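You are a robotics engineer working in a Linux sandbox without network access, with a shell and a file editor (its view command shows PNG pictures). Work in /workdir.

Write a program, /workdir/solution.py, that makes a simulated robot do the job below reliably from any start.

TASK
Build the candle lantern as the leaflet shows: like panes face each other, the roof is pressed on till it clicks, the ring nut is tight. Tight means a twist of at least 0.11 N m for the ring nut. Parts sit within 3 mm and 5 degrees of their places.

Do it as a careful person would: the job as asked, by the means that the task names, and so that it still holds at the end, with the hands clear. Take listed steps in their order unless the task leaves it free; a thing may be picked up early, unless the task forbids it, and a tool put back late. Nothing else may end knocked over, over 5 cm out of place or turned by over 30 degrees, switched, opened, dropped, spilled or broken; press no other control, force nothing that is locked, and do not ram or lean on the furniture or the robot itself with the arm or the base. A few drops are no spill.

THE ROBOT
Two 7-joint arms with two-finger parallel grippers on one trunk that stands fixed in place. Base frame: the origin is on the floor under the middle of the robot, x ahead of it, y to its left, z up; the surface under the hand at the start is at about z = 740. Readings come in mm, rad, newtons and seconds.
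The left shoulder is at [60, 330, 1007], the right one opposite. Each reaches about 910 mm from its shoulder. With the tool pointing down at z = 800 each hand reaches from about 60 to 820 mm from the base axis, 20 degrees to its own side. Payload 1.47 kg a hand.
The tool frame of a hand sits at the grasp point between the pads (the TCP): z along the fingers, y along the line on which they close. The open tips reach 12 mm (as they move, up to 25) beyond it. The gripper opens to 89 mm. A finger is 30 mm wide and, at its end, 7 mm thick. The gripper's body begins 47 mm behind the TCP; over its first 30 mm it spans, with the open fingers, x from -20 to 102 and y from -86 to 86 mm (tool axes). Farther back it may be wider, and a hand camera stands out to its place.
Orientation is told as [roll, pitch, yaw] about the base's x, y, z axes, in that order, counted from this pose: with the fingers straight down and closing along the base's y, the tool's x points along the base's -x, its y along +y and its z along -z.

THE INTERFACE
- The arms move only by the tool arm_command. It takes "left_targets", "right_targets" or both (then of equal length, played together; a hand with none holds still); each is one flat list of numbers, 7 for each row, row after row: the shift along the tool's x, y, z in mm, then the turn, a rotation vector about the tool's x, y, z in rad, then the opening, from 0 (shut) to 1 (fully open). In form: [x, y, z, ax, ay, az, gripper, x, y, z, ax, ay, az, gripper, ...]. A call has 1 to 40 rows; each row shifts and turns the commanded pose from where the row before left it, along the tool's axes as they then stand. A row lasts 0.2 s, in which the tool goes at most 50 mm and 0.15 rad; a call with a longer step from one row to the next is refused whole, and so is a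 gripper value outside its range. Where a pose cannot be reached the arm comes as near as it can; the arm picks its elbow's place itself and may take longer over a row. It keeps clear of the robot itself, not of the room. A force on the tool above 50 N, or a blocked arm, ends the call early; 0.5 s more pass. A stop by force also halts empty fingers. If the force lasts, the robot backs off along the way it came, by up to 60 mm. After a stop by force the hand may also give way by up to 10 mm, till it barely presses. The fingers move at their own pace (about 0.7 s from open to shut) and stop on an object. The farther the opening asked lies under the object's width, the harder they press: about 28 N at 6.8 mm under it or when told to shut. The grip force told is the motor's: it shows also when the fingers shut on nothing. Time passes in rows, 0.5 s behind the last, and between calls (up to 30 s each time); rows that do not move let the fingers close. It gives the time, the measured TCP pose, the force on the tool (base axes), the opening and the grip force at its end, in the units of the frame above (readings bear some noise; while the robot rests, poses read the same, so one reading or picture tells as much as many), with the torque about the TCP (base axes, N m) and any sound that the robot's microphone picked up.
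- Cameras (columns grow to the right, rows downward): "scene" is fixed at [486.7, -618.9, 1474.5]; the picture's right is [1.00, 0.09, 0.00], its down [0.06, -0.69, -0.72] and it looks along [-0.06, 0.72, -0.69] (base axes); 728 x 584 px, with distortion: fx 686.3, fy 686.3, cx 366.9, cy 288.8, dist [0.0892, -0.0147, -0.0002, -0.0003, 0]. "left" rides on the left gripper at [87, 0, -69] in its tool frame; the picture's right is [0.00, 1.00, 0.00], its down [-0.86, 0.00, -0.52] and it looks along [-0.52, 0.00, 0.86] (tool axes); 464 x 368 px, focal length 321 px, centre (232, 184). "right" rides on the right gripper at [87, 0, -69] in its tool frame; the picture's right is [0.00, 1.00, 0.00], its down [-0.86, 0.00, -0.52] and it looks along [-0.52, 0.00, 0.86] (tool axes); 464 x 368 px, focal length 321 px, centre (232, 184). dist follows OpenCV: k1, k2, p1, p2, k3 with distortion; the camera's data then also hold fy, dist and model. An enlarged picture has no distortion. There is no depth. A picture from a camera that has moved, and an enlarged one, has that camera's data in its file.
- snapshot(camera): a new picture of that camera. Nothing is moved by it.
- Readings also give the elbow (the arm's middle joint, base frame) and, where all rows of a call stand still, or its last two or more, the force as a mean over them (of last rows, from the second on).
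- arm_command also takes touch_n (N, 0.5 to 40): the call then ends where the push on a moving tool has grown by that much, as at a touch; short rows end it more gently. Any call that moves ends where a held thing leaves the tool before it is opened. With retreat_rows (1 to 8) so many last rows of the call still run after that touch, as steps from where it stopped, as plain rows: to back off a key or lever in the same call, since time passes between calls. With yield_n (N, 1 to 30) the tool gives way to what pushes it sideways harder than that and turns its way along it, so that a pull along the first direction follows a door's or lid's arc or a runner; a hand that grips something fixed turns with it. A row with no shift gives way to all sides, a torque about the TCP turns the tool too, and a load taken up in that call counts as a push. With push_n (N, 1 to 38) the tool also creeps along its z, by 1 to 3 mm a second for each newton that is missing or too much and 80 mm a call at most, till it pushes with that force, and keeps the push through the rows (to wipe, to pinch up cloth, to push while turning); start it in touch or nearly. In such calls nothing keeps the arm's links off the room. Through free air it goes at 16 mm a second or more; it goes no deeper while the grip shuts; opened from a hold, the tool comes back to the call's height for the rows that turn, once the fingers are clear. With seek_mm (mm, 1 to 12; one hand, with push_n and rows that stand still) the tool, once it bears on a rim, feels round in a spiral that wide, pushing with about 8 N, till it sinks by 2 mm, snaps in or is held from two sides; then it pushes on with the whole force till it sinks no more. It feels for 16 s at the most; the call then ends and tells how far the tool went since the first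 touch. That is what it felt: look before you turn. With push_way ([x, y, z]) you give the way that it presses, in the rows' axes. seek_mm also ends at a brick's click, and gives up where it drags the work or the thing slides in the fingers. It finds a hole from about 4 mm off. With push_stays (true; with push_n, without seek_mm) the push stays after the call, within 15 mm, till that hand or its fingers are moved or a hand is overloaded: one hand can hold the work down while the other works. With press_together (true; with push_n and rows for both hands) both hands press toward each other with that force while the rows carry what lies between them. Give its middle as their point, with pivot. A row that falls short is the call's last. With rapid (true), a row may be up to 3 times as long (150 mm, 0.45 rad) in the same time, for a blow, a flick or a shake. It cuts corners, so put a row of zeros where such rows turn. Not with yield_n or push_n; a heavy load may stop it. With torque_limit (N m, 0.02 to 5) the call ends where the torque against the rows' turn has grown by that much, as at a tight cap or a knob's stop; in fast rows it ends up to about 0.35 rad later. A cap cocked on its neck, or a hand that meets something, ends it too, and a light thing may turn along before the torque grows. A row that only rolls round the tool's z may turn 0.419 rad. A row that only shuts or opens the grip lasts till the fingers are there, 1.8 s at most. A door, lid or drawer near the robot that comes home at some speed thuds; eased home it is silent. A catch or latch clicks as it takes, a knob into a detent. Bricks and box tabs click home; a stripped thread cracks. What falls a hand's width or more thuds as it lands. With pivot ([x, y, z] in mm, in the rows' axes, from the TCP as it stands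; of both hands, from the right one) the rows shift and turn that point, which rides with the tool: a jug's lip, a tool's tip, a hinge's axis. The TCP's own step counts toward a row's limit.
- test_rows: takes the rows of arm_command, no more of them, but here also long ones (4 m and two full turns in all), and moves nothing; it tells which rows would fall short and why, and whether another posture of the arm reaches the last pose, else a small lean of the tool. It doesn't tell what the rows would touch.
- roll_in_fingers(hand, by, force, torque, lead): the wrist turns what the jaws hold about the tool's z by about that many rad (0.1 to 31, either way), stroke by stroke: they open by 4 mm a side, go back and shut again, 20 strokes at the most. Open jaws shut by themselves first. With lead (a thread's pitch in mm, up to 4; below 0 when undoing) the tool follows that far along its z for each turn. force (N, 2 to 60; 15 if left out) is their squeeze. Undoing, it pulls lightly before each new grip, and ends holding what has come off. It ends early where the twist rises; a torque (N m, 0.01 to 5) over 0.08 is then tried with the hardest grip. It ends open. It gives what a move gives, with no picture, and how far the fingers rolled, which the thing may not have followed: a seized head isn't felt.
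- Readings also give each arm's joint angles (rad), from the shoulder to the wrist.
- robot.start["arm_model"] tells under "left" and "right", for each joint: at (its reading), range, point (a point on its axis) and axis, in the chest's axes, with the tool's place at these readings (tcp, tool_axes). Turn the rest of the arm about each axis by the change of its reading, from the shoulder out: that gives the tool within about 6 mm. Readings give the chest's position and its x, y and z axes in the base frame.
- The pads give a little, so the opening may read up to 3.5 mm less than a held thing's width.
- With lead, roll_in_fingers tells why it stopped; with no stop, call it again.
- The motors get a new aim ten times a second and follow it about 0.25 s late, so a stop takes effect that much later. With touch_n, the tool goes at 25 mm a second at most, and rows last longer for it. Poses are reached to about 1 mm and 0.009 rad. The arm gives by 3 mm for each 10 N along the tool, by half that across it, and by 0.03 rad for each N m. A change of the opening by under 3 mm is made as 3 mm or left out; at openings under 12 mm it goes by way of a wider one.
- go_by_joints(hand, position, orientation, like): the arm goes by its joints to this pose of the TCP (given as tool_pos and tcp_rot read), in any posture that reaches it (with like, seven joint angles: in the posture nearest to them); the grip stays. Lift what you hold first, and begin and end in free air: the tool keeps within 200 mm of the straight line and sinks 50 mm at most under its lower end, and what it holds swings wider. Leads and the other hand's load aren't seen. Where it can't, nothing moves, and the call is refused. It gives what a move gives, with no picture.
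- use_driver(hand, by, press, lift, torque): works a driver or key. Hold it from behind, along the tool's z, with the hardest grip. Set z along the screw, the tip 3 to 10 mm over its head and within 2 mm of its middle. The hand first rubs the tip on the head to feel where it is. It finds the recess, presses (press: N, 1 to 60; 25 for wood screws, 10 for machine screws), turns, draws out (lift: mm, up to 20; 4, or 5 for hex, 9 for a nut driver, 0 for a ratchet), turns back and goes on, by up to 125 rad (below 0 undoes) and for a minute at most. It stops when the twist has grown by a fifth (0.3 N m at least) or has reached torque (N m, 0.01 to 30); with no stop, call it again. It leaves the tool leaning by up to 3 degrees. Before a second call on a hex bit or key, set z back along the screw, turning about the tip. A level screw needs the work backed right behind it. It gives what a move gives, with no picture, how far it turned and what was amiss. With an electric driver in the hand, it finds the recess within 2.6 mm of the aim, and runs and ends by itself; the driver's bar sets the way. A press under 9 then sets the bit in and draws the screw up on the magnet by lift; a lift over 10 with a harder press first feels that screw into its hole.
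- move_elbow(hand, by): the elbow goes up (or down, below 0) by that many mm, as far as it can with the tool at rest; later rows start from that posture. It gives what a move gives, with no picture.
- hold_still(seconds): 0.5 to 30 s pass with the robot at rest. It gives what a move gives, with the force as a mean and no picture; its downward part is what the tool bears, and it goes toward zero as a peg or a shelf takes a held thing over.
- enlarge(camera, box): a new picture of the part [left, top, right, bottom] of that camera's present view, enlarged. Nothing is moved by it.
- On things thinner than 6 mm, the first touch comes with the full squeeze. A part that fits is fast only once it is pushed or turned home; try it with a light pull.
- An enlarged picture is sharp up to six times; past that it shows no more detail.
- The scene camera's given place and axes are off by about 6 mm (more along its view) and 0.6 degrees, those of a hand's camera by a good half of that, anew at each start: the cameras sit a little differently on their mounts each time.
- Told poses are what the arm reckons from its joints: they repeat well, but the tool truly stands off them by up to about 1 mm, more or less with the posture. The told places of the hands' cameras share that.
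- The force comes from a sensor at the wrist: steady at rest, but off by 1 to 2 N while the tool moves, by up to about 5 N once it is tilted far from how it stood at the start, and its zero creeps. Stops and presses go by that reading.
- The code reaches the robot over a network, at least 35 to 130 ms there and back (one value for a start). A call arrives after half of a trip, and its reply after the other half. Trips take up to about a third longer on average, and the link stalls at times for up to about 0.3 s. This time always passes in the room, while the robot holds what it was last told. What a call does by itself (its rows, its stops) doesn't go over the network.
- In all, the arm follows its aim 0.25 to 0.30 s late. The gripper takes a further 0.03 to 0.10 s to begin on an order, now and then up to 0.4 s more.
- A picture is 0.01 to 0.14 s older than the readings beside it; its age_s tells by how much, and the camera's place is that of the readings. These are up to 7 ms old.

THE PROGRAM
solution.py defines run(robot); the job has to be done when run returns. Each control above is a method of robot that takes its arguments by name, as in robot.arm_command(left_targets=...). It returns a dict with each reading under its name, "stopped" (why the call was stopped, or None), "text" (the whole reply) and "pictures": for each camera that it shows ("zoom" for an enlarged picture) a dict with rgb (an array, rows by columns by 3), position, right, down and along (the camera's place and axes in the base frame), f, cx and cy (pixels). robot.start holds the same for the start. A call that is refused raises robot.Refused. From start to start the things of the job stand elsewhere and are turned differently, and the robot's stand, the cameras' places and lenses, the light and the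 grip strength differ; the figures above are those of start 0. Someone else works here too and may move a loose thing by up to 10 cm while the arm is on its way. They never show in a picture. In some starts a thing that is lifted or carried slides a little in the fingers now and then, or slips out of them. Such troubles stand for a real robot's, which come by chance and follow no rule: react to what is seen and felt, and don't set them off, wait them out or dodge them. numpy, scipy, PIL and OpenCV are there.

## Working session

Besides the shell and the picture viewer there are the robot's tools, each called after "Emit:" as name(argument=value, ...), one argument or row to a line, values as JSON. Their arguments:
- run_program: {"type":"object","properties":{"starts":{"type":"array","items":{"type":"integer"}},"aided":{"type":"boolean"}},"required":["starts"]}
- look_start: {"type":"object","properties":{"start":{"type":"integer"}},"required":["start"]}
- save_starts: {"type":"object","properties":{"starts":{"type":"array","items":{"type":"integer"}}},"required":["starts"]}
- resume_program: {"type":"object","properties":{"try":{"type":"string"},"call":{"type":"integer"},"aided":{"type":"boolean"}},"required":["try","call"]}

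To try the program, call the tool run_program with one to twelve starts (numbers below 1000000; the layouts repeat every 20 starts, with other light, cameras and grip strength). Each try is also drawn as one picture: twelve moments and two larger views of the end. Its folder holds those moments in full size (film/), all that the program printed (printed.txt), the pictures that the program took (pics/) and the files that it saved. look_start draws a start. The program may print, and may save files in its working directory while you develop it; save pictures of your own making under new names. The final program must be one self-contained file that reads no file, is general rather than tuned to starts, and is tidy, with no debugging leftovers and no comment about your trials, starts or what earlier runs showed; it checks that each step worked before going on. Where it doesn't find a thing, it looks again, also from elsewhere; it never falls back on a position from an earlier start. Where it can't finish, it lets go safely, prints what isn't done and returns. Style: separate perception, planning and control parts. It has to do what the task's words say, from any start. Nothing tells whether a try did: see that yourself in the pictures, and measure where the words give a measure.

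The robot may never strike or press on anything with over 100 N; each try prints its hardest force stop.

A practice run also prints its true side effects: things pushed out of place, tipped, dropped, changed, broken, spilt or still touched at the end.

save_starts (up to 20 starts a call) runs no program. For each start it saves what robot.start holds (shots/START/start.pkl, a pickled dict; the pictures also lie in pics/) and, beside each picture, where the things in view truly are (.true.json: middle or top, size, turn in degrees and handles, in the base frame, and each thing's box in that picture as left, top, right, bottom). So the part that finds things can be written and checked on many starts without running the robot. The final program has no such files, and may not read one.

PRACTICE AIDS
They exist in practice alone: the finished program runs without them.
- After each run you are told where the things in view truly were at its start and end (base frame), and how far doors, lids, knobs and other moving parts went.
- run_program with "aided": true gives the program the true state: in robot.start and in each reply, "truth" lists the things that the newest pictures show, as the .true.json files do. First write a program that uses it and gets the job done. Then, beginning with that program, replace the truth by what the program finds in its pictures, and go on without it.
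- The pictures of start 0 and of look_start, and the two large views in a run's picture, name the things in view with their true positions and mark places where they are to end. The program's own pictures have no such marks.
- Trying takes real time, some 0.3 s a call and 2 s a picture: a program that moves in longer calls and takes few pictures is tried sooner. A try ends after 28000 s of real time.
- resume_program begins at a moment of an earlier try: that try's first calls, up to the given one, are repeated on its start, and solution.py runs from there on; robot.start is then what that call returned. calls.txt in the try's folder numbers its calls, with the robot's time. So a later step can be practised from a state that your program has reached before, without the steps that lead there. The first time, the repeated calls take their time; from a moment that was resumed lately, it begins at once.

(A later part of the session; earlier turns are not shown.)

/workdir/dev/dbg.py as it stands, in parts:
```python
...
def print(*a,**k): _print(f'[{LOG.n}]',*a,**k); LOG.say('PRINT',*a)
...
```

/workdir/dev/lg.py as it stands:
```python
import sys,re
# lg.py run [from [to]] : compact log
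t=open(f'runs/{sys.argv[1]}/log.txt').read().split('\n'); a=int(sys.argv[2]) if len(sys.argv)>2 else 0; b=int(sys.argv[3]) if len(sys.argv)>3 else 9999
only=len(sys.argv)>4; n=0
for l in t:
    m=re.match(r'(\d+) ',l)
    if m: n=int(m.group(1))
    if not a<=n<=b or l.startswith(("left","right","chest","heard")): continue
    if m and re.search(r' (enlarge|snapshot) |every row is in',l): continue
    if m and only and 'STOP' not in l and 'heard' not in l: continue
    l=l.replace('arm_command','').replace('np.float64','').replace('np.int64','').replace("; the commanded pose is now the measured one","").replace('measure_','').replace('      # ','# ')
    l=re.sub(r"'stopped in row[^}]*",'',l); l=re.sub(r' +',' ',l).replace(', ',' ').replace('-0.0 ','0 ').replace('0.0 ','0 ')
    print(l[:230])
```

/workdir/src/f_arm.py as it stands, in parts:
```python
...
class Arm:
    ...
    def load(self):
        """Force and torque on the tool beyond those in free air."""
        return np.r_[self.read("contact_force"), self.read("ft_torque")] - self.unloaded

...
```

Emit:
run_program(
  starts=[1,6,12,16],
  aided=true,
)

```text
start 1: the program ran to its end; ended at 151 s after 100 calls; force stops 0; side effects: none; picture: runs/018_start1/film.png
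truly, at the start (base frame, mm): lantern frame middle [435.0, -139.0, 794.0], turned 112.0 degrees; votive cup middle [336.0, 177.0, 754.0], turned -31.0 degrees; votive candle middle [321.0, 78.0, 767.0], turned -43.0 degrees; orange glass pane middle [424.0, 188.0, 792.0], turned 0.0 degrees; green glass pane middle [424.0, 84.0, 792.0], turned 0.0 degrees; orange glass pane middle [424.0, 136.0, 792.0], turned 0.0 degrees; green glass pane middle [424.0, 32.0, 792.0], turned 0.0 degrees; copper cowl middle [292.0, -8.0, 746.0], turned 16.0 degrees; lantern roof middle [280.0, -227.0, 778.0], turned 4.0 degrees; ring nut middle [445.0, -314.0, 748.0], turned -160.0 degrees; leaflet middle [673.0, -64.0, 873.0], turned -96.0 degrees
truly, at the end (base frame, mm): lantern frame middle [435.0, -139.0, 794.0], turned 112.0 degrees; votive cup middle [436.0, -139.0, 760.0], turned -10.0 degrees; votive candle middle [436.0, -139.0, 776.0], turned -111.0 degrees; orange glass pane middle [418.0, -96.0, 798.0], turned 22.0 degrees; green glass pane middle [424.0, 84.0, 792.0], turned 0.0 degrees; orange glass pane middle [424.0, 136.0, 792.0], turned 0.0 degrees; green glass pane middle [424.0, 32.0, 792.0], turned 0.0 degrees; copper cowl middle [292.0, -8.0, 746.0], turned 16.0 degrees; lantern roof middle [280.0, -227.0, 778.0], turned 4.0 degrees; ring nut middle [445.0, -314.0, 748.0], turned -160.0 degrees
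[88] Looking again, as the left hand was stopped on its way (stopped in row 14 (left hand): the arm was blocked (forearm on something outside); the commanded pose is now the measured one).
[94] Stopped, as the left hand was stopped on its way (stopped in row 2 (left hand): the arm was blocked; the commanded pose is now the measured one).
[100] Not done: orange pane, green pane, green pane, roof, cowl, nut.

start 6: the program ran to its end; ended at 349 s after 212 calls; force stops 2, the hardest at 81 N; side effects: lantern nut is still touched; picture: runs/018_start6/film.png
truly, at the start (base frame, mm): lantern frame middle [443.0, -34.0, 794.0], turned 170.0 degrees; votive cup middle [339.0, 108.0, 754.0], turned -108.0 degrees; votive candle middle [391.0, 295.0, 767.0], turned -77.0 degrees; orange glass pane middle [424.0, 238.0, 792.0], turned 0.0 degrees; green glass pane middle [424.0, 134.0, 792.0], turned 0.0 degrees; orange glass pane middle [424.0, 186.0, 792.0], turned 0.0 degrees; green glass pane middle [424.0, 82.0, 792.0], turned 0.0 degrees; copper cowl middle [368.0, -379.0, 746.0], turned -91.0 degrees; lantern roof middle [462.0, -247.0, 778.0], turned 12.0 degrees; ring nut middle [237.0, 160.0, 748.0], turned 178.0 degrees; leaflet middle [730.0, 1.0, 873.0], turned -102.0 degrees
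truly, at the end (base frame, mm): lantern frame middle [286.0, -13.0, 794.0], turned 143.0 degrees; votive cup middle [286.0, -13.0, 760.0], turned -144.0 degrees; votive candle middle [286.0, -12.0, 776.0], turned -25.0 degrees; green glass pane middle [249.0, 14.0, 799.0], turned 53.0 degrees; green glass pane middle [323.0, -41.0, 799.0], turned 53.0 degrees; copper cowl middle [286.0, -14.0, 907.0], turned -67.0 degrees; lantern roof middle [286.0, -14.0, 883.0], turned 53.0 degrees
[203] Looking again, as the lantern is not seen where it was.
[207] Stopped, as the left hand was stopped on its way (stopped in row 36 (left hand): the force on the tool passed its limit at 74 N (the readings are from after the stop); the commanded pose is now the measured one).
[212] Stopped, as the left hand was stopped on its way (stopped in row 6 (left hand): the force on the tool passed its limit at 81 N (the readings are from after the stop); the commanded pose is now the measured one).
[212] Not done: nut.

start 12: the program ran to its end; ended at 464 s after 278 calls; force stops 2, the hardest at 107 N; side effects: lantern nut is still touched; picture: runs/018_start12/film.png
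truly, at the start (base frame, mm): lantern frame middle [626.0, 151.0, 794.0], turned -94.0 degrees; votive cup middle [694.0, 304.0, 754.0], turned 153.0 degrees; votive candle middle [403.0, 310.0, 767.0], turned -60.0 degrees; orange glass pane middle [574.0, 388.0, 792.0], turned 0.0 degrees; green glass pane middle [574.0, 284.0, 792.0], turned 0.0 degrees; orange glass pane middle [574.0, 336.0, 792.0], turned 0.0 degrees; green glass pane middle [574.0, 232.0, 792.0], turned 0.0 degrees; copper cowl middle [403.0, -65.0, 746.0], turned 15.0 degrees; lantern roof middle [693.0, -106.0, 778.0], turned 24.0 degrees; ring nut middle [491.0, -83.0, 748.0], turned -99.0 degrees
truly, at the end (base frame, mm): lantern frame middle [403.0, -8.0, 794.0], turned -169.0 degrees; votive candle middle [402.0, -8.0, 776.0], turned -93.0 degrees; orange glass pane middle [411.0, -54.0, 798.0], turned -169.0 degrees; green glass pane middle [357.0, -17.0, 799.0], turned -79.0 degrees; orange glass pane middle [393.0, 37.0, 799.0], turned 11.0 degrees; green glass pane middle [448.0, 1.0, 798.0], turned -78.0 degrees; copper cowl middle [403.0, -7.0, 902.0], turned -63.0 degrees; lantern roof middle [403.0, -8.0, 878.0], turned 101.0 degrees; ring nut middle [403.0, -8.0, 935.0], turned 180.0 degrees
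[141] Looking again, as the fingers met something on their way to the green pane.
[270] Looking again, as the lantern is not seen where it was.
[274] Stopped, as the left hand was stopped on its way (stopped in row 39 (left hand): the force on the tool passed its limit at 107 N (the readings are from after the stop); the commanded pose is now the measured one).
[278] Stopped, as the left hand was stopped on its way (stopped in row 5 (left hand): the force on the tool passed its limit at 71 N (the readings are from after the stop); the commanded pose is now the measured one).
[278] Not done: nut.

start 16: the program ran to its end; ended at 660 s after 322 calls; force stops 0; side effects: none; picture: runs/018_start16/film.png
truly, at the start (base frame, mm): lantern frame middle [553.0, -12.0, 794.0], turned -70.0 degrees; votive cup middle [406.0, -162.0, 754.0], turned 113.0 degrees; votive candle middle [394.0, 139.0, 767.0], turned -56.0 degrees; orange glass pane middle [474.0, 238.0, 792.0], turned 0.0 degrees; green glass pane middle [474.0, 134.0, 792.0], turned 0.0 degrees; orange glass pane middle [474.0, 186.0, 792.0], turned 0.0 degrees; green glass pane middle [474.0, 82.0, 792.0], turned 0.0 degrees; copper cowl middle [358.0, 50.0, 746.0], turned 21.0 degrees; lantern roof middle [559.0, -230.0, 778.0], turned 108.0 degrees; ring nut middle [313.0, -261.0, 748.0], turned -34.0 degrees; leaflet middle [756.0, -138.0, 873.0], turned -89.0 degrees
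truly, at the end (base frame, mm): lantern frame middle [538.0, -7.0, 794.0], turned -105.0 degrees; votive cup middle [539.0, -7.0, 760.0], turned 130.0 degrees; votive candle middle [538.0, -8.0, 776.0], turned -71.0 degrees; orange glass pane middle [527.0, -52.0, 798.0], turned -15.0 degrees; green glass pane middle [495.0, 5.0, 798.0], turned -105.0 degrees; orange glass pane middle [550.0, 36.0, 798.0], turned -15.0 degrees; green glass pane middle [583.0, -19.0, 798.0], turned 75.0 degrees; copper cowl middle [539.0, -7.0, 902.0], turned -9.0 degrees; lantern roof middle [538.0, -7.0, 878.0], turned 165.0 degrees
[120] Looking again, as the part slipped out of the fingers.
[314] The ring nut is tightened to 0.30 N m.
[322] The lantern is built.
```

```bash
cd /workdir && python3 dev/lg.py 018_start1 78 100 | cut -c1-260
```

```text
78 115.8 Lx17 [417.2 -96.2 963.1] [-0.002 0 0.381] F[-0.5 0 -0.1] T[-0.01 -0.08 0.0] w2.8/25.1 q7 -2.136
# HELD orange pane est d[0. 0. 0.] r[0. 0. 0.] | true d[-0.1 -0. -0.6] tilt 0 yaw 0
# fit lantern dark q0.85 n331 d[-0.41 0.38 -0.91] r[0. 0. 0.17] at[ 434.96 -139.1 738.68] yaw21.9
81 117.2 Lx2 [416.4 -95.9 944.9] [0 0 0.381] F[-0.5 -0.3 -0.3] T[0.03 -0.08 0.0] w2.8/25.2 q7 -2.143
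82 118.5 Lx3 [416.9 -96.8 944.9] [0 0 0.381] F[-0.3 -0.2 -0.5] T[0.04 -0.04 0.0] w2.8/24.8 q7 -2.143
83 121.8 {'touch_n': 4.0} Lx13 [417.2 -96.3 932.0] [0 0 0.381] F[-0.2 0.2 -0.5] T[-0.03 -0.04 0.0] w2.8/24.8 q7 -2.15
84 126.7 {'touch_n': 8.0} Lx21 [416.8 -96.4 849.6] [0 0 0.381] F[-0.2 -0.2 -0.5] T[0.02 -0.04 0.0] w2.8/25.1 q7 -2.215
85 129.8 {'touch_n': 5.0} Lx20 [417.6 -96.4 842.4] [0 0 0.381] F[0 -0.3 0.6] T[0.06 -0.01 0.0] w2.8/25.1 q7 -2.22 STOP stopped in row 12 (left hand): touch
# STEP lower orange pane True excess 0.7 xy [0.5 0. ] load [ 0.3 -0.1 1.1 0.02 0.03 0. ]
# STEP settle orange pane True excess 0.7 xy load [ 0.3 -0.1 1.1 0.02 0.03 0. ]
86 131.1 Lx2 [417.3 -96.5 842.4] [0 0 0.381] F[-0.1 -0.4 0.0] T[0.05 -0.01 0.0] w18.0/0.1 q7 -2.22
# ===== orange pane cpu 4
87 132.8 Lx5 [416.4 -96.0 1020.1] [-0.002 0 0.381] F[-0.3 0.3 0.4] T[-0.04 -0.06 0.0] w18.0/0 q7 -2.096
88 136.2 Lx15 [344.2 424.3 1019.1] [0 0.231 0.578] F[-0.4 -0.4 0.6] T[0.07 -0.09 0.0] w18.0/0 q7 -2.176 STOP stopped in row 14 (left hand): the arm was blocked (forearm on something outside) {'the left forearm leant on something u
# PRINT Looking again as the left hand was stopped on its way (stopped in row 14 (left hand): the arm was blocked (forearm on something outside)).
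89 137.3 Lx2 [343.9 424.5 1018.7] [0.002 0.23 0.579] F[-0.5 -0.2 0.6] T[0.04 -0.1 0.01] w18.0/0 q7 -2.175 {'the left forearm leant on something up to 13 N': '' 'stops so far': 1}
90 138.3 Rx2 [338.7 -470.9 1018.5] [0.004 0.257 -0.605] F[-0.2 0.1 0.0] T[-0.01 -0.02 -0.01] w48.7/0 q7 -2.433 {'the left forearm leant on something up to 12 N': '' 'stops so far': 1}
91 139.7 Lx2 [343.8 425.3 1018.4] [0.003 0.232 0.578] F[-0.3 -0.5 0.8] T[0.07 -0.07 -0.01] w32.9/0 q7 -2.178 {'the left forearm leant on something up to 15 N': '' 'stops so far': 1}
92 140.6 Lx4 [344.2 426.0 1021.0] [0.002 0.231 0.578] F[-0.3 -0.3 -0.1] T[0.03 -0.04 0.0] w32.9/0.1 q7 -2.18 STOP stopped in row 2 (left hand): the arm was blocked {'the left forearm leant on something up to 27 N': '' 'stops so fa
93 141.7 Lx2 [344.1 425.8 1021.0] [0.002 0.231 0.578] F[-0.2 -0.3 -0.2] T[0.03 -0.03 0.0] w32.9/0.1 q7 -2.178 {'the left forearm leant on something up to 6 N': '' 'stops so far': 2}
94 143.5 Lx3 [341.5 433.5 1018.2] [0.018 0.235 0.569] F[-0.3 -0.3 0.2] T[0.03 -0.06 -0.01] w32.9/0 q7 -2.248 STOP stopped in row 2 (left hand): the arm was blocked {'the left forearm leant on something up to 46 N': '' 'hardest pre
# PRINT Stopped as the left hand was stopped on its way (stopped in row 2 (left hand): the arm was blocked).
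95 144.6 Lx2 [341.4 433.5 1018.2] [0.018 0.235 0.569] F[-0.3 -0.3 0.2] T[0.03 -0.06 -0.01] w32.9/0 q7 -2.246 {'hardest press of base trunk or arm so far': '46 N' 'stops so far': 3}
96 145.7 Rx2 [338.7 -470.4 1018.7] [0.004 0.257 -0.605] F[-0.3 -0.1 0.0] T[0.02 -0.03 0.0] w48.7/0 q7 -2.433 {'hardest press of base trunk or arm so far': '46 N' 'stops so far': 3}
97 147.0 Lx2 [341.4 433.5 1018.2] [0.018 0.235 0.569] F[-0.5 -0.4 0.2] T[0.05 -0.09 0.0] w48.0/0.1 q7 -2.246 {'hardest press of base trunk or arm so far': '46 N' 'stops so far': 3}
98 148.5 Lx4 [351.4 439.2 1067.1] [0.018 0.235 0.569] F[-0.1 -0.3 0.2] T[0.03 -0.03 -0.01] w48.0/0 q7 -2.276 {'hardest press of base trunk or arm so far': '46 N' 'stops so far': 3}
99 149.6 Lx2 [351.4 439.2 1066.8] [0.018 0.235 0.569] F[-0.2 -0.3 0.3] T[0.04 -0.04 -0.01] w48.0/0.1 q7 -2.276 {'hardest press of base trunk or arm so far': '46 N' 'stops so far': 3}
100 151.1 Lx4 [340.7 465.6 1020.2] [0.01 0.248 0.595] F[-0.3 -0.2 0.3] T[0.02 -0.05 0.0] w48.0/0 q7 -2.306 {'the left forearm leant on something up to 27 N': '' 'hardest press of base trunk or arm so far': '46 N' 'stops so far': 3
# PRINT Not done: orange pane green pane green pane roof cowl nut.
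```

```bash
cd /workdir && python3 dev/lg.py 018_start6 160 212 | cut -c1-220
```

```text
160 251.2 Rx21 [496.4 -43.1 962.1] [0.003 -0.004 -0.173] F[-0.1 0 -0.3] T[0.01 -0.02 0.0] w55.9/21.7 q7 -2.466
# fit in_hand copper q0.98 n154 d[-0.54 -0. -0.19] r[-0. 0.09 -0. ] at[497.04 -43.16 939.35] yaw-9.9
# HELD cowl est d[-0.5 -0. -0.2] r[-0. 0.1 -0. ] | true d[-0.6 -0.8 -0.8] tilt 0 yaw -31
# fit stud brass q1.00 n75 d[0.08 0.07 0. ] r[-0. -0. 0.] at[441.77 -35.22 738.87] yaw79.8
163 252.8 Rx4 [440.7 -34.7 944.1] [0.002 -0.002 -0.173] F[0.1 0.1 -0.4] T[0.01 0.01 0.0] w55.9/21.9 q7 -2.337
164 254.0 Rx3 [440.9 -34.7 944.0] [0.002 -0.002 -0.173] F[0.1 -0.1 -0.3] T[0.02 0.01 0.0] w55.9/21.7 q7 -2.337
165 255.2 Rx3 [441.8 -35.3 944.0] [0.002 -0.002 -0.173] F[0 -0.1 -0.2] T[0.02 0 0.0] w55.9/22.7 q7 -2.339
166 256.4 Rx3 [441.4 -36.0 944.4] [0.002 -0.002 -0.173] F[0.2 -0.1 -0.2] T[0.02 0.03 0.0] w55.9/22.5 q7 -2.339
167 257.6 Rx3 [440.8 -34.8 945.0] [0.002 -0.002 -0.173] F[0 0 -0.3] T[0.01 0 0.0] w55.9/22.6 q7 -2.335
168 260.9 {'touch_n': 4.0} Rx14 [440.8 -35.0 932.1] [0.002 -0.002 -0.173] F[0 0 -0.1] T[0.02 0.01 0.0] w55.9/22.5 q7 -2.342
169 261.9 {'touch_n': 8.0} Rx2 [441.0 -34.9 926.0] [0.002 -0.002 -0.173] F[0 0.1 -0.1] T[0 0.01 0.0] w55.9/22.4 q7 -2.346
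170 264.8 {'touch_n': 5.0} Rx20 [441.3 -34.9 918.3] [0.002 -0.002 -0.173] F[0.1 0.2 0.2] T[-0.03 0.01 0.01] w55.9/21.7 q7 -2.349 STOP stopped in row 12 (right hand): touch
# STEP lower cowl True excess 0.7 xy [0.1 0.3] load [ 0.1 0.2 0.5 -0.04 0.01 0.01]
# STEP settle cowl True excess 0.7 xy load [ 0.1 0.2 0.5 -0.04 0.01 0.01]
171 266.0 Rx2 [441.3 -34.9 918.3] [0.002 -0.002 -0.173] F[0 0.1 0.0] T[-0.01 -0.01 0.01] w71.2/0 q7 -2.349
# ===== nut cpu 6
172 267.4 Rx4 [441.0 -34.7 1020.4] [0.003 -0.002 -0.173] F[0 0.1 0.0] T[-0.02 0.01 0.0] w71.2/0.1 q7 -2.313
173 270.4 Rx12 [337.6 -469.9 1020.9] [-0.002 0.246 -0.6] F[0.1 0 0.1] T[0 0.01 0.0] w71.2/0.1 q7 -2.583
# PLAN nut right>left wound 2.8/5.0 room 73/100
176 271.6 Rx2 [337.8 -469.6 1020.9] [-0.002 0.246 -0.6] F[0.1 0 0.0] T[0 0.01 0.01] w71.2/0.1 q7 -2.583
177 275.5 Rx17 [239.2 135.5 847.6] [0.002 0.002 -1.571] F[0 0.1 0.1] T[-0.02 0.01 0.0] w55.2/0.1 q7 -0.29
# fit thing brass q0.95 n244 d[ 0.12 -0.64 -1.91] r[-0. -0. -1.39] at[235.86 137.92 751.69] yaw178.6
179 276.6 Rx2 [236.6 133.7 809.6] [0 -0.002 -1.6] F[0 0.2 0.1] T[-0.01 0 0.0] w37.9/0 q7 -0.25
180 279.0 {'touch_n': 5.0} Rx9 [235.8 134.0 765.4] [0 0 -1.6] F[0 0 0.4] T[0.02 0 0.01] w37.9/0 q7 -0.216
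181 280.8 Rx2 [235.8 133.9 765.3] [0 0 -1.6] F[-0.1 0 0.2] T[0.02 -0.01 0.01] w21.6/27.6 q7 -0.216
182 285.0 Rx18 [400.2 -0.2 989.2] [-0.007 0.911 -1.576] F[-0.2 0.1 -0.1] T[-0.05 -0.02 -0.01] w21.6/27.4 q7 -1.864
# fit in_hand brass q0.96 n191 d[ 0.17 -0.03 -0.94] r[ 0. -0.45 -0. ] at[400.15 12.35 984.49] yaw-179.8
# HELD nut est d[ 0. -0. -0.8] r[ 0. -0.4 -0. ] | true d[ 2. -0.1 -2.1] tilt 52 yaw -0
184 286.1 Lx2 [341.1 468.8 1054.5] [0.002 0.245 0.595] F[-0.2 0 -0.5] T[0 -0.01 0.01] w18.0/0 q7 -2.321
185 289.5 Lx14 [399.6 105.4 1052.6] [-0.927 -0.001 0.002] F[-0.1 0 -0.8] T[-0.08 0 -0.02] w30.0/0.1 q7 -2.412
186 293.1 {'touch_n': 4.0} Lx15 [400.2 48.8 1010.6] [-0.927 0 0.002] F[-0.3 0.2 -0.6] T[-0.08 -0.03 -0.01] w30.0/0 q7 -2.395
187 294.5 Lx2 [399.9 48.1 1011.0] [-0.932 -0.002 0.0] F[-1.0 -2.3 1.9] T[-0.25 -0.04 -0.04] w6.0/27.4 q7 -2.398
188 295.6 Rx2 [400 -0.5 989.9] [-0.007 0.913 -1.577] F[-0.1 0.2 0.5] T[-0.06 0 0.0] w37.6/0 q7 -1.866
189 296.8 Rx3 [400.4 -49.0 1026.5] [-0.007 0.915 -1.58] F[-0.1 0.3 0.4] T[-0.08 -0.01 0.0] w37.6/0.1 q7 -1.751
190 297.9 Rx2 [400.4 -48.7 1026.5] [-0.007 0.915 -1.58] F[-0.1 0.1 0.6] T[-0.07 -0.01 0.0] w37.6/0.2 q7 -1.751
191 301.2 Rx14 [338.5 -470.4 1020.9] [-0.004 0.25 -0.604] F[0 0.3 0.3] T[-0.04 0 0.01] w37.6/0.1 q7 -2.667
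192 309.9 Lx40 [417.0 -84.0 984.2] [-0.005 -0.005 -2.049] F[0 0.1 -0.2] T[-0.01 0 0.0] w6.0/27.8 q7 1.99
# fit in_hand brass q0.97 n34 d[-0.29 0.02 -1.57] r[-0. -0.24 -0. ] at[416.4 -84.81 940.88] yaw-117.4
# HELD nut est d[-0.4 0. -1.6] r[-0. -0.2 -0. ] | true d[ 0.4 0.1 -1.9] tilt 0 yaw 0
# fit stud copper q0.55 n216 d[-0.39 -0.1 0. ] r[-0. 0. 0.] at[441.54 -35.8 894.87] yaw-10.2
# fit stud brass q1.00 n32 d[0.42 0.16 0. ] r[-0. 0. -0.] at[441.97 -35.64 738.87] yaw79.8
195 311.6 Lx4 [441.8 -34.6 965.0] [0.004 -0.002 -2.044] F[-0.3 -0.3 -0.4] T[0.05 -0.04 0.0] w6.0/27.6 q7 1.89
196 314.6 {'touch_n': 4.0} Lx14 [442.1 -34.7 957.4] [0.002 -0.002 -2.044] F[0.1 -0.2 -0.1] T[0.02 0.01 0.01] w6.0/27.6 q7 1.89 STOP stopped in row 13 (left hand): touch
# STEP lower nut True excess 7.2 xy [-0.1 -0.2] load [ 0.4 0.1 0.3 -0.03 0.05 0.01]
197 315.6 Lx2 [442.1 -34.7 957.4] [0.002 -0.002 -2.044] F[-0.9 0.7 3.4] T[0.09 0.06 0.01] w6.0/26.7 q7 1.89
198 322.2 Lx30 [441.5 -35.6 956.5] [0.002 0.002 0.239] F[-0.9 2.5 2.2] T[0.03 0.04 0.02] w6.0/27.1 q7 -2.037
199 323.2 Lx2 [441.2 -35.9 956.6] [0.002 0.002 0.239] F[1.2 0.5 -1.2] T[0.04 -0.03 0.01] w6.0/27.1 q7 -2.035
200 324.2 Lx2 [441.1 -35.9 956.5] [0.002 0.002 0.239] F[0 1.5 -0.4] T[0.05 0.04 0.0] w6.0/27.1 q7 -2.037
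# STEP catch_thread nut False excess 6.3 xy load [0.3 1.8 0. 0. 0.08 0. ]
201 331.2 Lx32 [417.7 -83.9 980.6] [-0.004 -0.002 -2.049] F[-0.3 -0.1 -4.7] T[0.03 -0.05 0.0] w6.0/27.6 q7 1.99
# fit in_hand brass q0.94 n33 d[-0.23 0.01 0.83] r[-0. -0.38 0. ] at[416.96 -85.1 936.45] yaw-117.4
# HELD nut est d[-0.8 0. -0.7] r[-0. -0.6 -0. ] | true d[-0.1 -0.5 -1.5] tilt 0 yaw 0
# fit stud copper q0.19 n239 d[-3.7 1.47 0. ] r[-0. -0. 0.] at[445.43 -40.36 894.87] yaw-10.2
# fit stud brass q0.00 n0 d[-0. 0. -0.] r[0. 0. 0.] at[445.43 -40.36 738.87] yaw79.8
# PRINT Looking again as the lantern is not seen where it was.
204 332.5 Lx2 [417.7 -83.9 980.7] [-0.004 -0.002 -2.05] F[-0.3 -0.1 -4.7] T[0.03 -0.05 0.01] w6.0/27.7 q7 1.99
205 333.4 Rx2 [338.9 -470 1020.8] [-0.003 0.251 -0.602] F[0.1 0 0.1] T[0.01 0.01 0.0] w37.6/0 q7 -2.667
206 334.8 Lx4 [417.2 -84.3 1034.7] [-0.002 -0.002 -2.05] F[0 0 -10.6] T[-0.01 -0.03 0.01] w6.0/27.3 q7 1.986
207 342.8 Lx38 [284.2 -8.2 953.0] [-0.008 -0.012 0.009] F[-0.4 -0.2 -8.4] T[0.18 0.02 0.02] w6.0/27.7 q7 -2.192 STOP stopped in row 36 (left hand): the force on the tool passed its limit at 74 N (the readings are from af
# PRINT Stopped as the left hand was stopped on its way (stopped in row 36 (left hand): the force on the tool passed its limit at 74 N (the readings are from after the stop)).
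208 343.8 Lx2 [284.4 -8.0 953.1] [-0.008 -0.011 0.011] F[-0.3 -0.4 -9.3] T[0.15 -0.02 0.0] w6.0/27.3 q7 -2.192 {'stops so far': '1 the hardest at 74 N'}
209 344.8 Rx2 [338.8 -470.1 1020.8] [-0.004 0.251 -0.604] F[0.1 0.1 0.1] T[0 0.02 0.01] w37.6/0 q7 -2.667 {'stops so far': '1 the hardest at 74 N'}
210 345.7 Lx2 [284.3 -8.3 953.0] [-0.008 -0.012 0.011] F[-1.0 -0.8 -5.2] T[0.19 0 0.0] w6.0/27.1 q7 -2.19 {'stops so far': '1 the hardest at 74 N'}
211 347.3 Lx4 [283.2 -6.8 1000.2] [-0.012 -0.01 0.009] F[-0.5 -0.1 -10.7] T[0.03 -0.06 0.0] w6.0/27.8 q7 -2.201 {'stops so far': '1 the hardest at 74 N'}
212 349.0 Lx9 [286.3 -13.4 958.5] [-0.026 -0.023 -0.002] F[-0.1 0.1 1.3] T[0.34 0.05 0.01] w6.0/27.6 q7 -2.201 STOP stopped in row 6 (left hand): the force on the tool passed its limit at 81 N (the readings are from afte
# PRINT Stopped as the left hand was stopped on its way (stopped in row 6 (left hand): the force on the tool passed its limit at 81 N (the readings are from after the stop)).
# PRINT Not done: nut.
```

View /workdir/runs/018_start1/film.png

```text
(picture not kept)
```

```bash
cd /workdir && python3 - <<'E'
import pickle,glob
for r in ('018_start1','018_start16'):
  for f in sorted(glob.glob(f'runs/{r}/p*.pkl'))[:40]:
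    d=pickle.load(open(f,'rb'))['reading']
    print(r[-3:],f[-8:],'L',[round(v) for v in d['left_tool_pos']],[round(v) for v in d['left_elbow']],'R',[round(v) for v in d['right_tool_pos']],[round(v) for v in d['right_elbow']])
E
ls shots | tr '\n' ' '; ls shots/1 shots/1/pics; cat dev/mont.py; grep -h "leant\|blocked" runs/*/log.txt | wc -l; grep -l "leant\|blocked" runs/*/log.txt
```

```text
rt1 p003.pkl L [340, 470, 1020] [-33, 475, 1250] R [410, -280, 1107] [75, -512, 1242]
rt1 p004.pkl L [340, 470, 1020] [-33, 475, 1250] R [410, -280, 1107] [75, -512, 1242]
rt1 p007.pkl L [339, 470, 1020] [-33, 475, 1250] R [410, -280, 1107] [75, -512, 1242]
rt1 p010.pkl L [339, 470, 1020] [-33, 475, 1250] R [340, -470, 1020] [-32, -475, 1250]
rt1 p011.pkl L [339, 470, 1020] [-33, 475, 1250] R [340, -470, 1020] [-32, -475, 1250]
rt1 p014.pkl L [339, 470, 1020] [-33, 475, 1250] R [340, -470, 1020] [-32, -475, 1250]
rt1 p017.pkl L [370, 331, 1121] [34, 441, 1282] R [340, -470, 1020] [-32, -476, 1250]
rt1 p020.pkl L [371, 130, 1122] [83, 356, 1303] R [340, -470, 1020] [-32, -475, 1250]
rt1 p025.pkl L [340, 471, 1020] [-35, 476, 1248] R [369, -329, 1120] [34, -441, 1282]
rt1 p028.pkl L [340, 471, 1020] [-35, 476, 1248] R [370, -130, 1120] [81, -357, 1303]
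rt1 p034.pkl L [336, 179, 857] [57, 428, 1288] R [340, -470, 1020] [-33, -474, 1250]
rt1 p039.pkl L [438, -138, 910] [135, 152, 1233] R [340, -470, 1020] [-33, -474, 1250]
rt1 p040.pkl L [438, -138, 910] [135, 152, 1233] R [340, -470, 1020] [-33, -474, 1250]
rt1 p042.pkl L [435, -138, 801] [146, 124, 1204] R [340, -469, 1020] [-33, -474, 1250]
rt1 p043.pkl L [435, -138, 801] [146, 124, 1204] R [340, -469, 1020] [-33, -474, 1250]
rt1 p053.pkl L [339, 471, 1019] [-34, 509, 1226] R [321, 77, 875] [101, -238, 1287]
rt1 p058.pkl L [339, 471, 1019] [-34, 509, 1226] R [437, -140, 928] [88, -343, 1303]
rt1 p059.pkl L [339, 471, 1019] [-34, 509, 1226] R [437, -140, 928] [88, -343, 1303]
rt1 p061.pkl L [339, 471, 1019] [-34, 509, 1226] R [436, -140, 843] [112, -296, 1298]
rt1 p062.pkl L [339, 471, 1019] [-34, 509, 1226] R [436, -140, 843] [112, -296, 1298]
rt1 p074.pkl L [423, 218, 918] [89, 452, 1277] R [338, -471, 1018] [-33, -503, 1231]
rt1 p079.pkl L [417, -96, 963] [91, 174, 1259] R [339, -471, 1018] [-33, -503, 1231]
rt1 p080.pkl L [417, -96, 963] [91, 174, 1259] R [339, -471, 1018] [-33, -503, 1231]
t16 p003.pkl L [340, 470, 1020] [-32, 482, 1246] R [444, -127, 1013] [76, -337, 1304]
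t16 p004.pkl L [340, 470, 1020] [-32, 482, 1246] R [444, -127, 1013] [76, -337, 1304]
t16 p007.pkl L [340, 470, 1020] [-32, 482, 1246] R [444, -127, 1013] [76, -337, 1304]
t16 p010.pkl L [340, 470, 1020] [-32, 482, 1245] R [339, -470, 1020] [-34, -475, 1249]
t16 p011.pkl L [340, 470, 1020] [-32, 482, 1245] R [339, -470, 1020] [-34, -475, 1249]
t16 p014.pkl L [340, 470, 1020] [-32, 482, 1245] R [339, -470, 1020] [-34, -475, 1249]
t16 p017.pkl L [369, 330, 1120] [35, 447, 1279] R [339, -470, 1020] [-34, -475, 1249]
t16 p020.pkl L [369, 130, 1120] [82, 359, 1302] R [339, -470, 1020] [-34, -475, 1249]
t16 p025.pkl L [339, 470, 1020] [-34, 480, 1246] R [370, -330, 1120] [34, -441, 1282]
t16 p028.pkl L [339, 470, 1020] [-34, 480, 1246] R [370, -131, 1122] [82, -359, 1302]
t16 p032.pkl L [339, 470, 1020] [-34, 480, 1246] R [403, -162, 857] [88, -343, 1303]
t16 p037.pkl L [339, 470, 1020] [-34, 480, 1246] R [549, -10, 908] [180, -197, 1245]
t16 p038.pkl L [339, 470, 1020] [-34, 480, 1246] R [549, -10, 908] [180, -197, 1245]
t16 p040.pkl L [339, 470, 1020] [-34, 480, 1246] R [549, -12, 800] [210, -184, 1219]
t16 p041.pkl L [339, 470, 1020] [-34, 480, 1246] R [549, -12, 800] [210, -184, 1219]
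t16 p061.pkl L [393, 140, 878] [90, 369, 1300] R [340, -470, 1020] [-34, -475, 1249]
t16 p066.pkl L [553, -11, 929] [168, 164, 1229] R [340, -470, 1020] [-34, -475, 1249]
t16 p067.pkl L [553, -11, 929] [168, 164, 1229] R [340, -470, 1020] [-34, -475, 1249]
t16 p069.pkl L [554, -11, 842] [179, 145, 1208] R [340, -470, 1020] [-34, -475, 1249]
t16 p070.pkl L [554, -11, 842] [179, 145, 1208] R [340, -470, 1020] [-34, -475, 1249]
t16 p081.pkl L [474, 217, 917] [98, 351, 1302] R [340, -470, 1020] [-34, -475, 1249]
t16 p086.pkl L [538, 31, 963] [148, 195, 1257] R [340, -470, 1020] [-34, -475, 1249]
t16 p087.pkl L [538, 31, 963] [148, 195, 1257] R [340, -470, 1020] [-34, -475, 1249]
t16 p098.pkl L [474, 270, 917] [88, 380, 1299] R [340, -470, 1020] [-34, -475, 1249]
t16 p103.pkl L [567, -54, 963] [190, 146, 1201] R [340, -470, 1020] [-34, -475, 1249]
t16 p104.pkl L [567, -54, 963] [190, 146, 1201] R [340, -470, 1020] [-34, -475, 1249]
t16 p116.pkl L [340, 469, 1017] [-32, 493, 1238] R [475, 166, 918] [167, -127, 1197]
t16 p129.pkl L [370, 330, 1120] [40, 454, 1277] R [340, -470, 1020] [-32, -480, 1247]
t16 p132.pkl L [369, 130, 1119] [86, 363, 1302] R [340, -470, 1020] [-32, -480, 1247]
t16 p137.pkl L [340, 470, 1021] [-33, 492, 1239] R [370, -330, 1119] [36, -448, 1279]
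t16 p140.pkl L [340, 470, 1020] [-33, 492, 1239] R [370, -129, 1119] [83, -357, 1302]
t16 p144.pkl L [340, 470, 1020] [-33, 492, 1239] R [475, 166, 917] [167, -128, 1198]
t16 p149.pkl L [340, 470, 1020] [-33, 492, 1239] R [510, -26, 964] [128, -207, 1269]
t16 p150.pkl L [340, 470, 1020] [-33, 492, 1239] R [510, -26, 964] [128, -207, 1269]
t16 p161.pkl L [473, 113, 917] [109, 279, 1296] R [338, -470, 1020] [-28, -539, 1200]
t16 p166.pkl L [595, 4, 963] [189, 132, 1188] R [338, -470, 1020] [-27, -539, 1200]
t16 p167.pkl L [595, 4, 963] [189, 132, 1188] R [338, -470, 1020] [-27, -539, 1200]
t16 p180.pkl L [340, 470, 1020] [-32, 479, 1248] R [558, -228, 880] [201, -414, 1255]
t16 p185.pkl L [340, 470, 1020] [-32, 479, 1248] R [553, -11, 930] [293, -348, 1191]
t16 p186.pkl L [340, 470, 1020] [-32, 479, 1248] R [553, -11, 930] [293, -348, 1191]
0 1 10 11 12 13 14 15 16 17 18 19 2 3 4 5 6 7 8 9 shots/1:
pics
start.pkl

shots/1/pics:
000_left.json
000_left.png
000_left.true.json
000_right.json
000_right.png
000_right.true.json
000_scene.json
000_scene.png
000_scene.true.json
import sys
from PIL import Image, ImageDraw
out=sys.argv[1]; cols=int(sys.argv[2]); sc=float(sys.argv[3]); fs=sys.argv[4:]
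ims=[Image.open(f).convert('RGB') for f in fs]
ims=[i.resize((int(i.width*sc),int(i.height*sc)),Image.LANCZOS) for i in ims]
w=max(i.width for i in ims); h=max(i.height for i in ims)
W=Image.new('RGB',(w*cols,h*((len(ims)+cols-1)//cols)))
for k,i in enumerate(ims):
    ImageDraw.Draw(i).text((2,2),'/'.join(fs[k].split('/')[-2:]),fill=(0,255,255))
    W.paste(i,(w*(k%cols),h*(k//cols)))
W.save(out)
14
runs/008_start0/log.txt
runs/008_start4/log.txt
runs/010_start0/log.txt
runs/010_start6/log.txt
runs/018_start1/log.txt
```

```bash
cd /workdir && python3 dev/mont.py /tmp/m.png 5 0.5 $(for i in $(seq 0 19); do echo shots/$i/pics/000_scene.png; done); grep -h "leant\|blocked" runs/008_start*/log.txt runs/010*/log.txt | cut -c1-330; grep "leant" runs/018_start1/log.txt | head -1 | cut -c200-500
```

```text
      # ['File "solution.py", line 1152, in run', 'File "solution.py", line 1146, in build', 'File "solution.py", line 1089, in set_in'] <run_path>.Setback: blocked at [-0.72 -0.82 10.65]
      # ['File "solution.py", line 1152, in run', 'File "solution.py", line 1146, in build', 'File "solution.py", line 1089, in set_in'] <run_path>.Setback: blocked at [ 0.37 -0.64 10.86]
      # ['File "solution.py", line 1168, in run', 'File "solution.py", line 1162, in build', 'File "solution.py", line 1102, in set_in'] <run_path>.Setback: blocked at [ -0.2    0.24 108.73]
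      # ['File "solution.py", line 1168, in run', 'File "solution.py", line 1162, in build', 'File "solution.py", line 1102, in set_in'] <run_path>.Setback: blocked at [46.24  0.05 22.29]
mething outside) {'the left forearm leant on something, up to 20 N': '', 'stops so far': 1}
```

View /tmp/m.png

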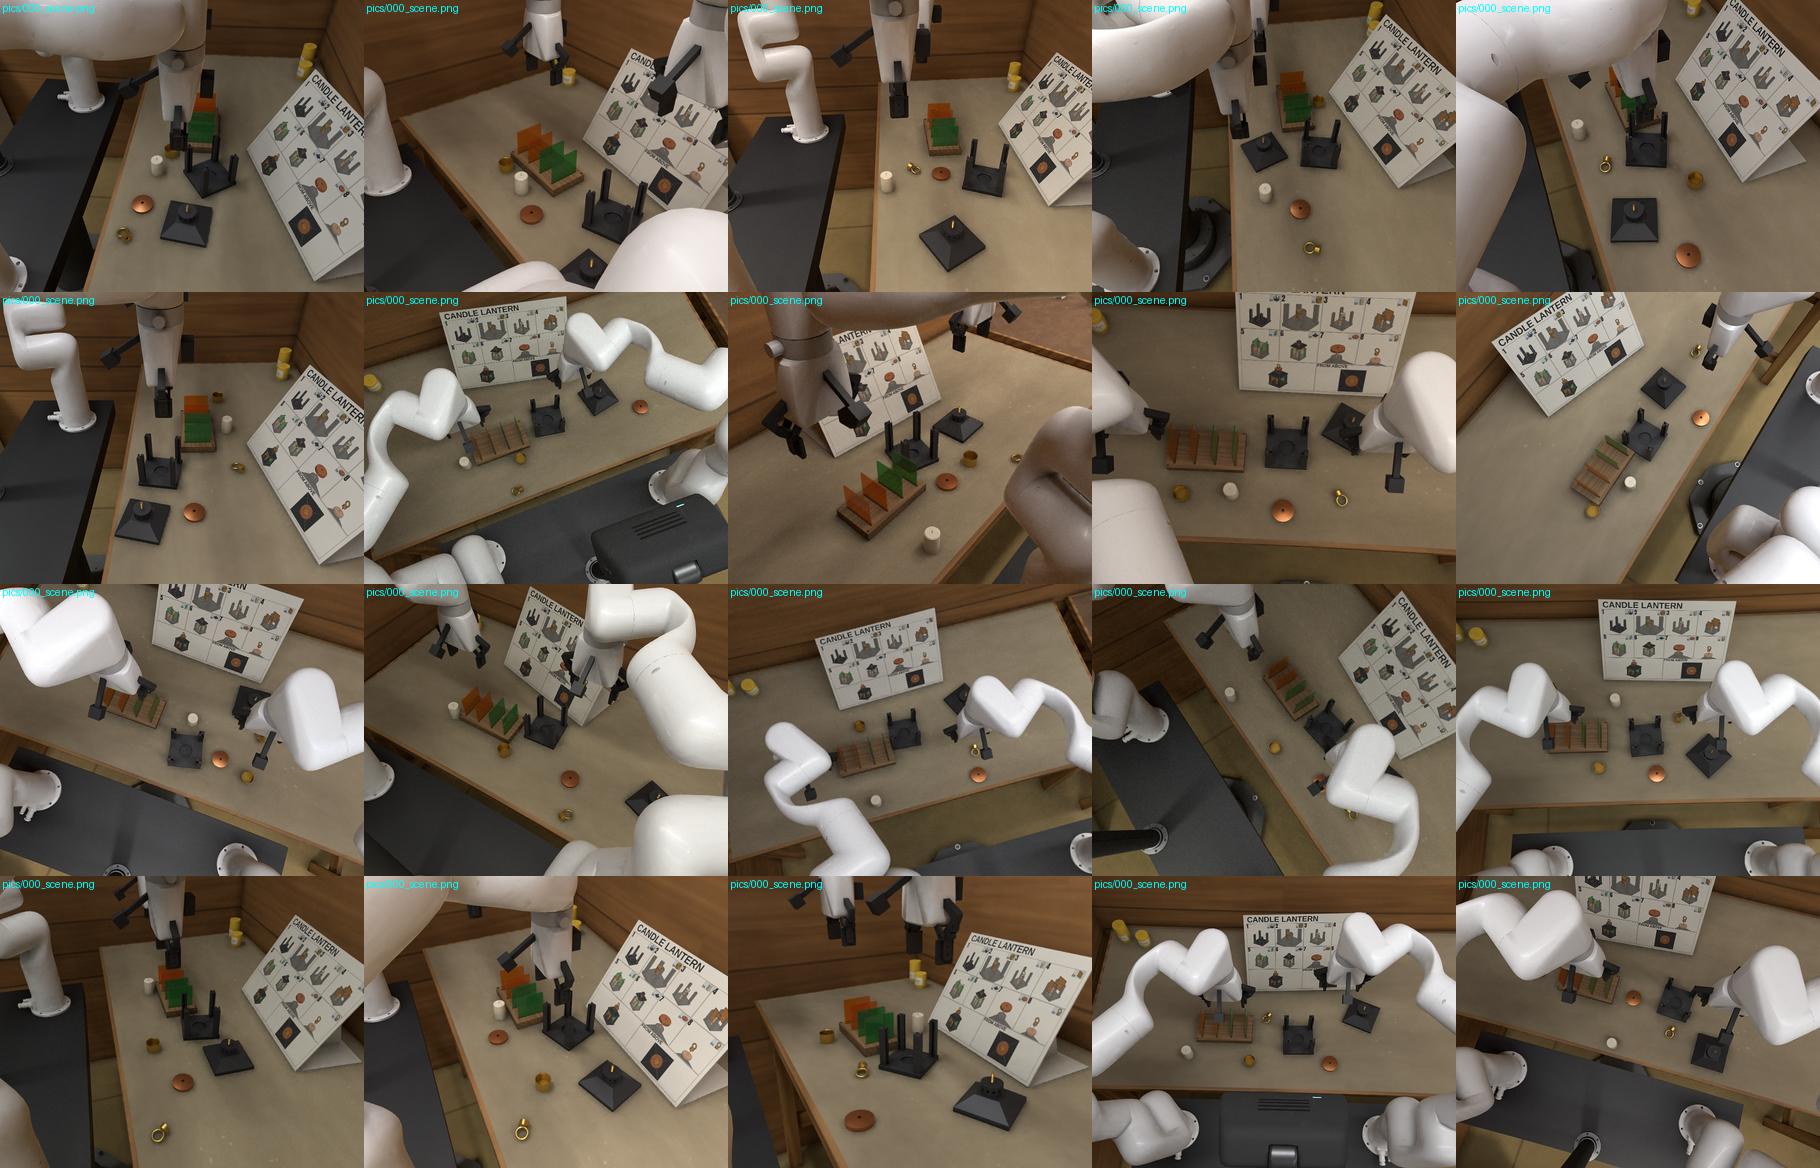

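```bash
cd /workdir && cat shots/1/pics/000_scene.json | head -c 600; echo; python3 - <<'E'
import json,cv2,numpy as np
tiles=[]
for s in range(20):
    j=json.load(open(f'shots/{s}/pics/000_scene.json')); im=cv2.imread(f'shots/{s}/pics/000_scene.png')
    R=np.array([j['right'],j['down'],j['along']]); p=np.array(j['position'])
    xs,ys=np.meshgrid(np.arange(1100,0,-5.),np.arange(1100,-900,-5.),indexing='ij')
    P=np.stack([xs,ys,np.full_like(xs,740)],-1).reshape(-1,3); C=(P-p)@R.T
    K=np.array([[j['f'],0,j['cx']],[0,j.get('fy',j['f']),j['cy']],[0,0,1]])
    q=cv2.projectPoints(C,np.zeros(3),np.zeros(3),K,np.array(j.get('dist',[0]*5),float))[0].reshape(*xs.shape,2).astype(np.float32)
    q[(np.abs(C[:,:2]/C[:,2:]).max(1)>1.0).reshape(xs.shape)]=-1
    t=cv2.remap(im,q[...,0],q[...,1],cv2.INTER_LINEAR); t=(255*(t/255)**.7).astype(np.uint8)
    for y in (500,600,700,800,-600,-700): cv2.line(t,(int((1100-y)/5),0),(int((1100-y)/5),220),(255,255,0) if y!=700 else (0,0,255),1)
    cv2.line(t,(0,40),(400,40),(0,255,0),1)
    cv2.putText(t,str(s),(360,210),0,.6,(0,255,255),2); tiles.append(t)
cv2.imwrite('/tmp/m.png',np.vstack([np.hstack(tiles[k:k+4]) for k in range(0,20,4)]))
E
```

```text
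{"position": [-65.3, -547.1, 1427.0], "right": [0.802, -0.5974, 0.0], "down": [-0.3489, -0.4684, -0.8117], "along": [0.4849, 0.651, -0.584], "f": 760.6, "cx": 366.9, "cy": 288.8, "fy": 760.6, "dist": [0.0892, -0.0147, -0.0002, -0.0003, 0], "model": "radial", "age_s": 0.109}
```

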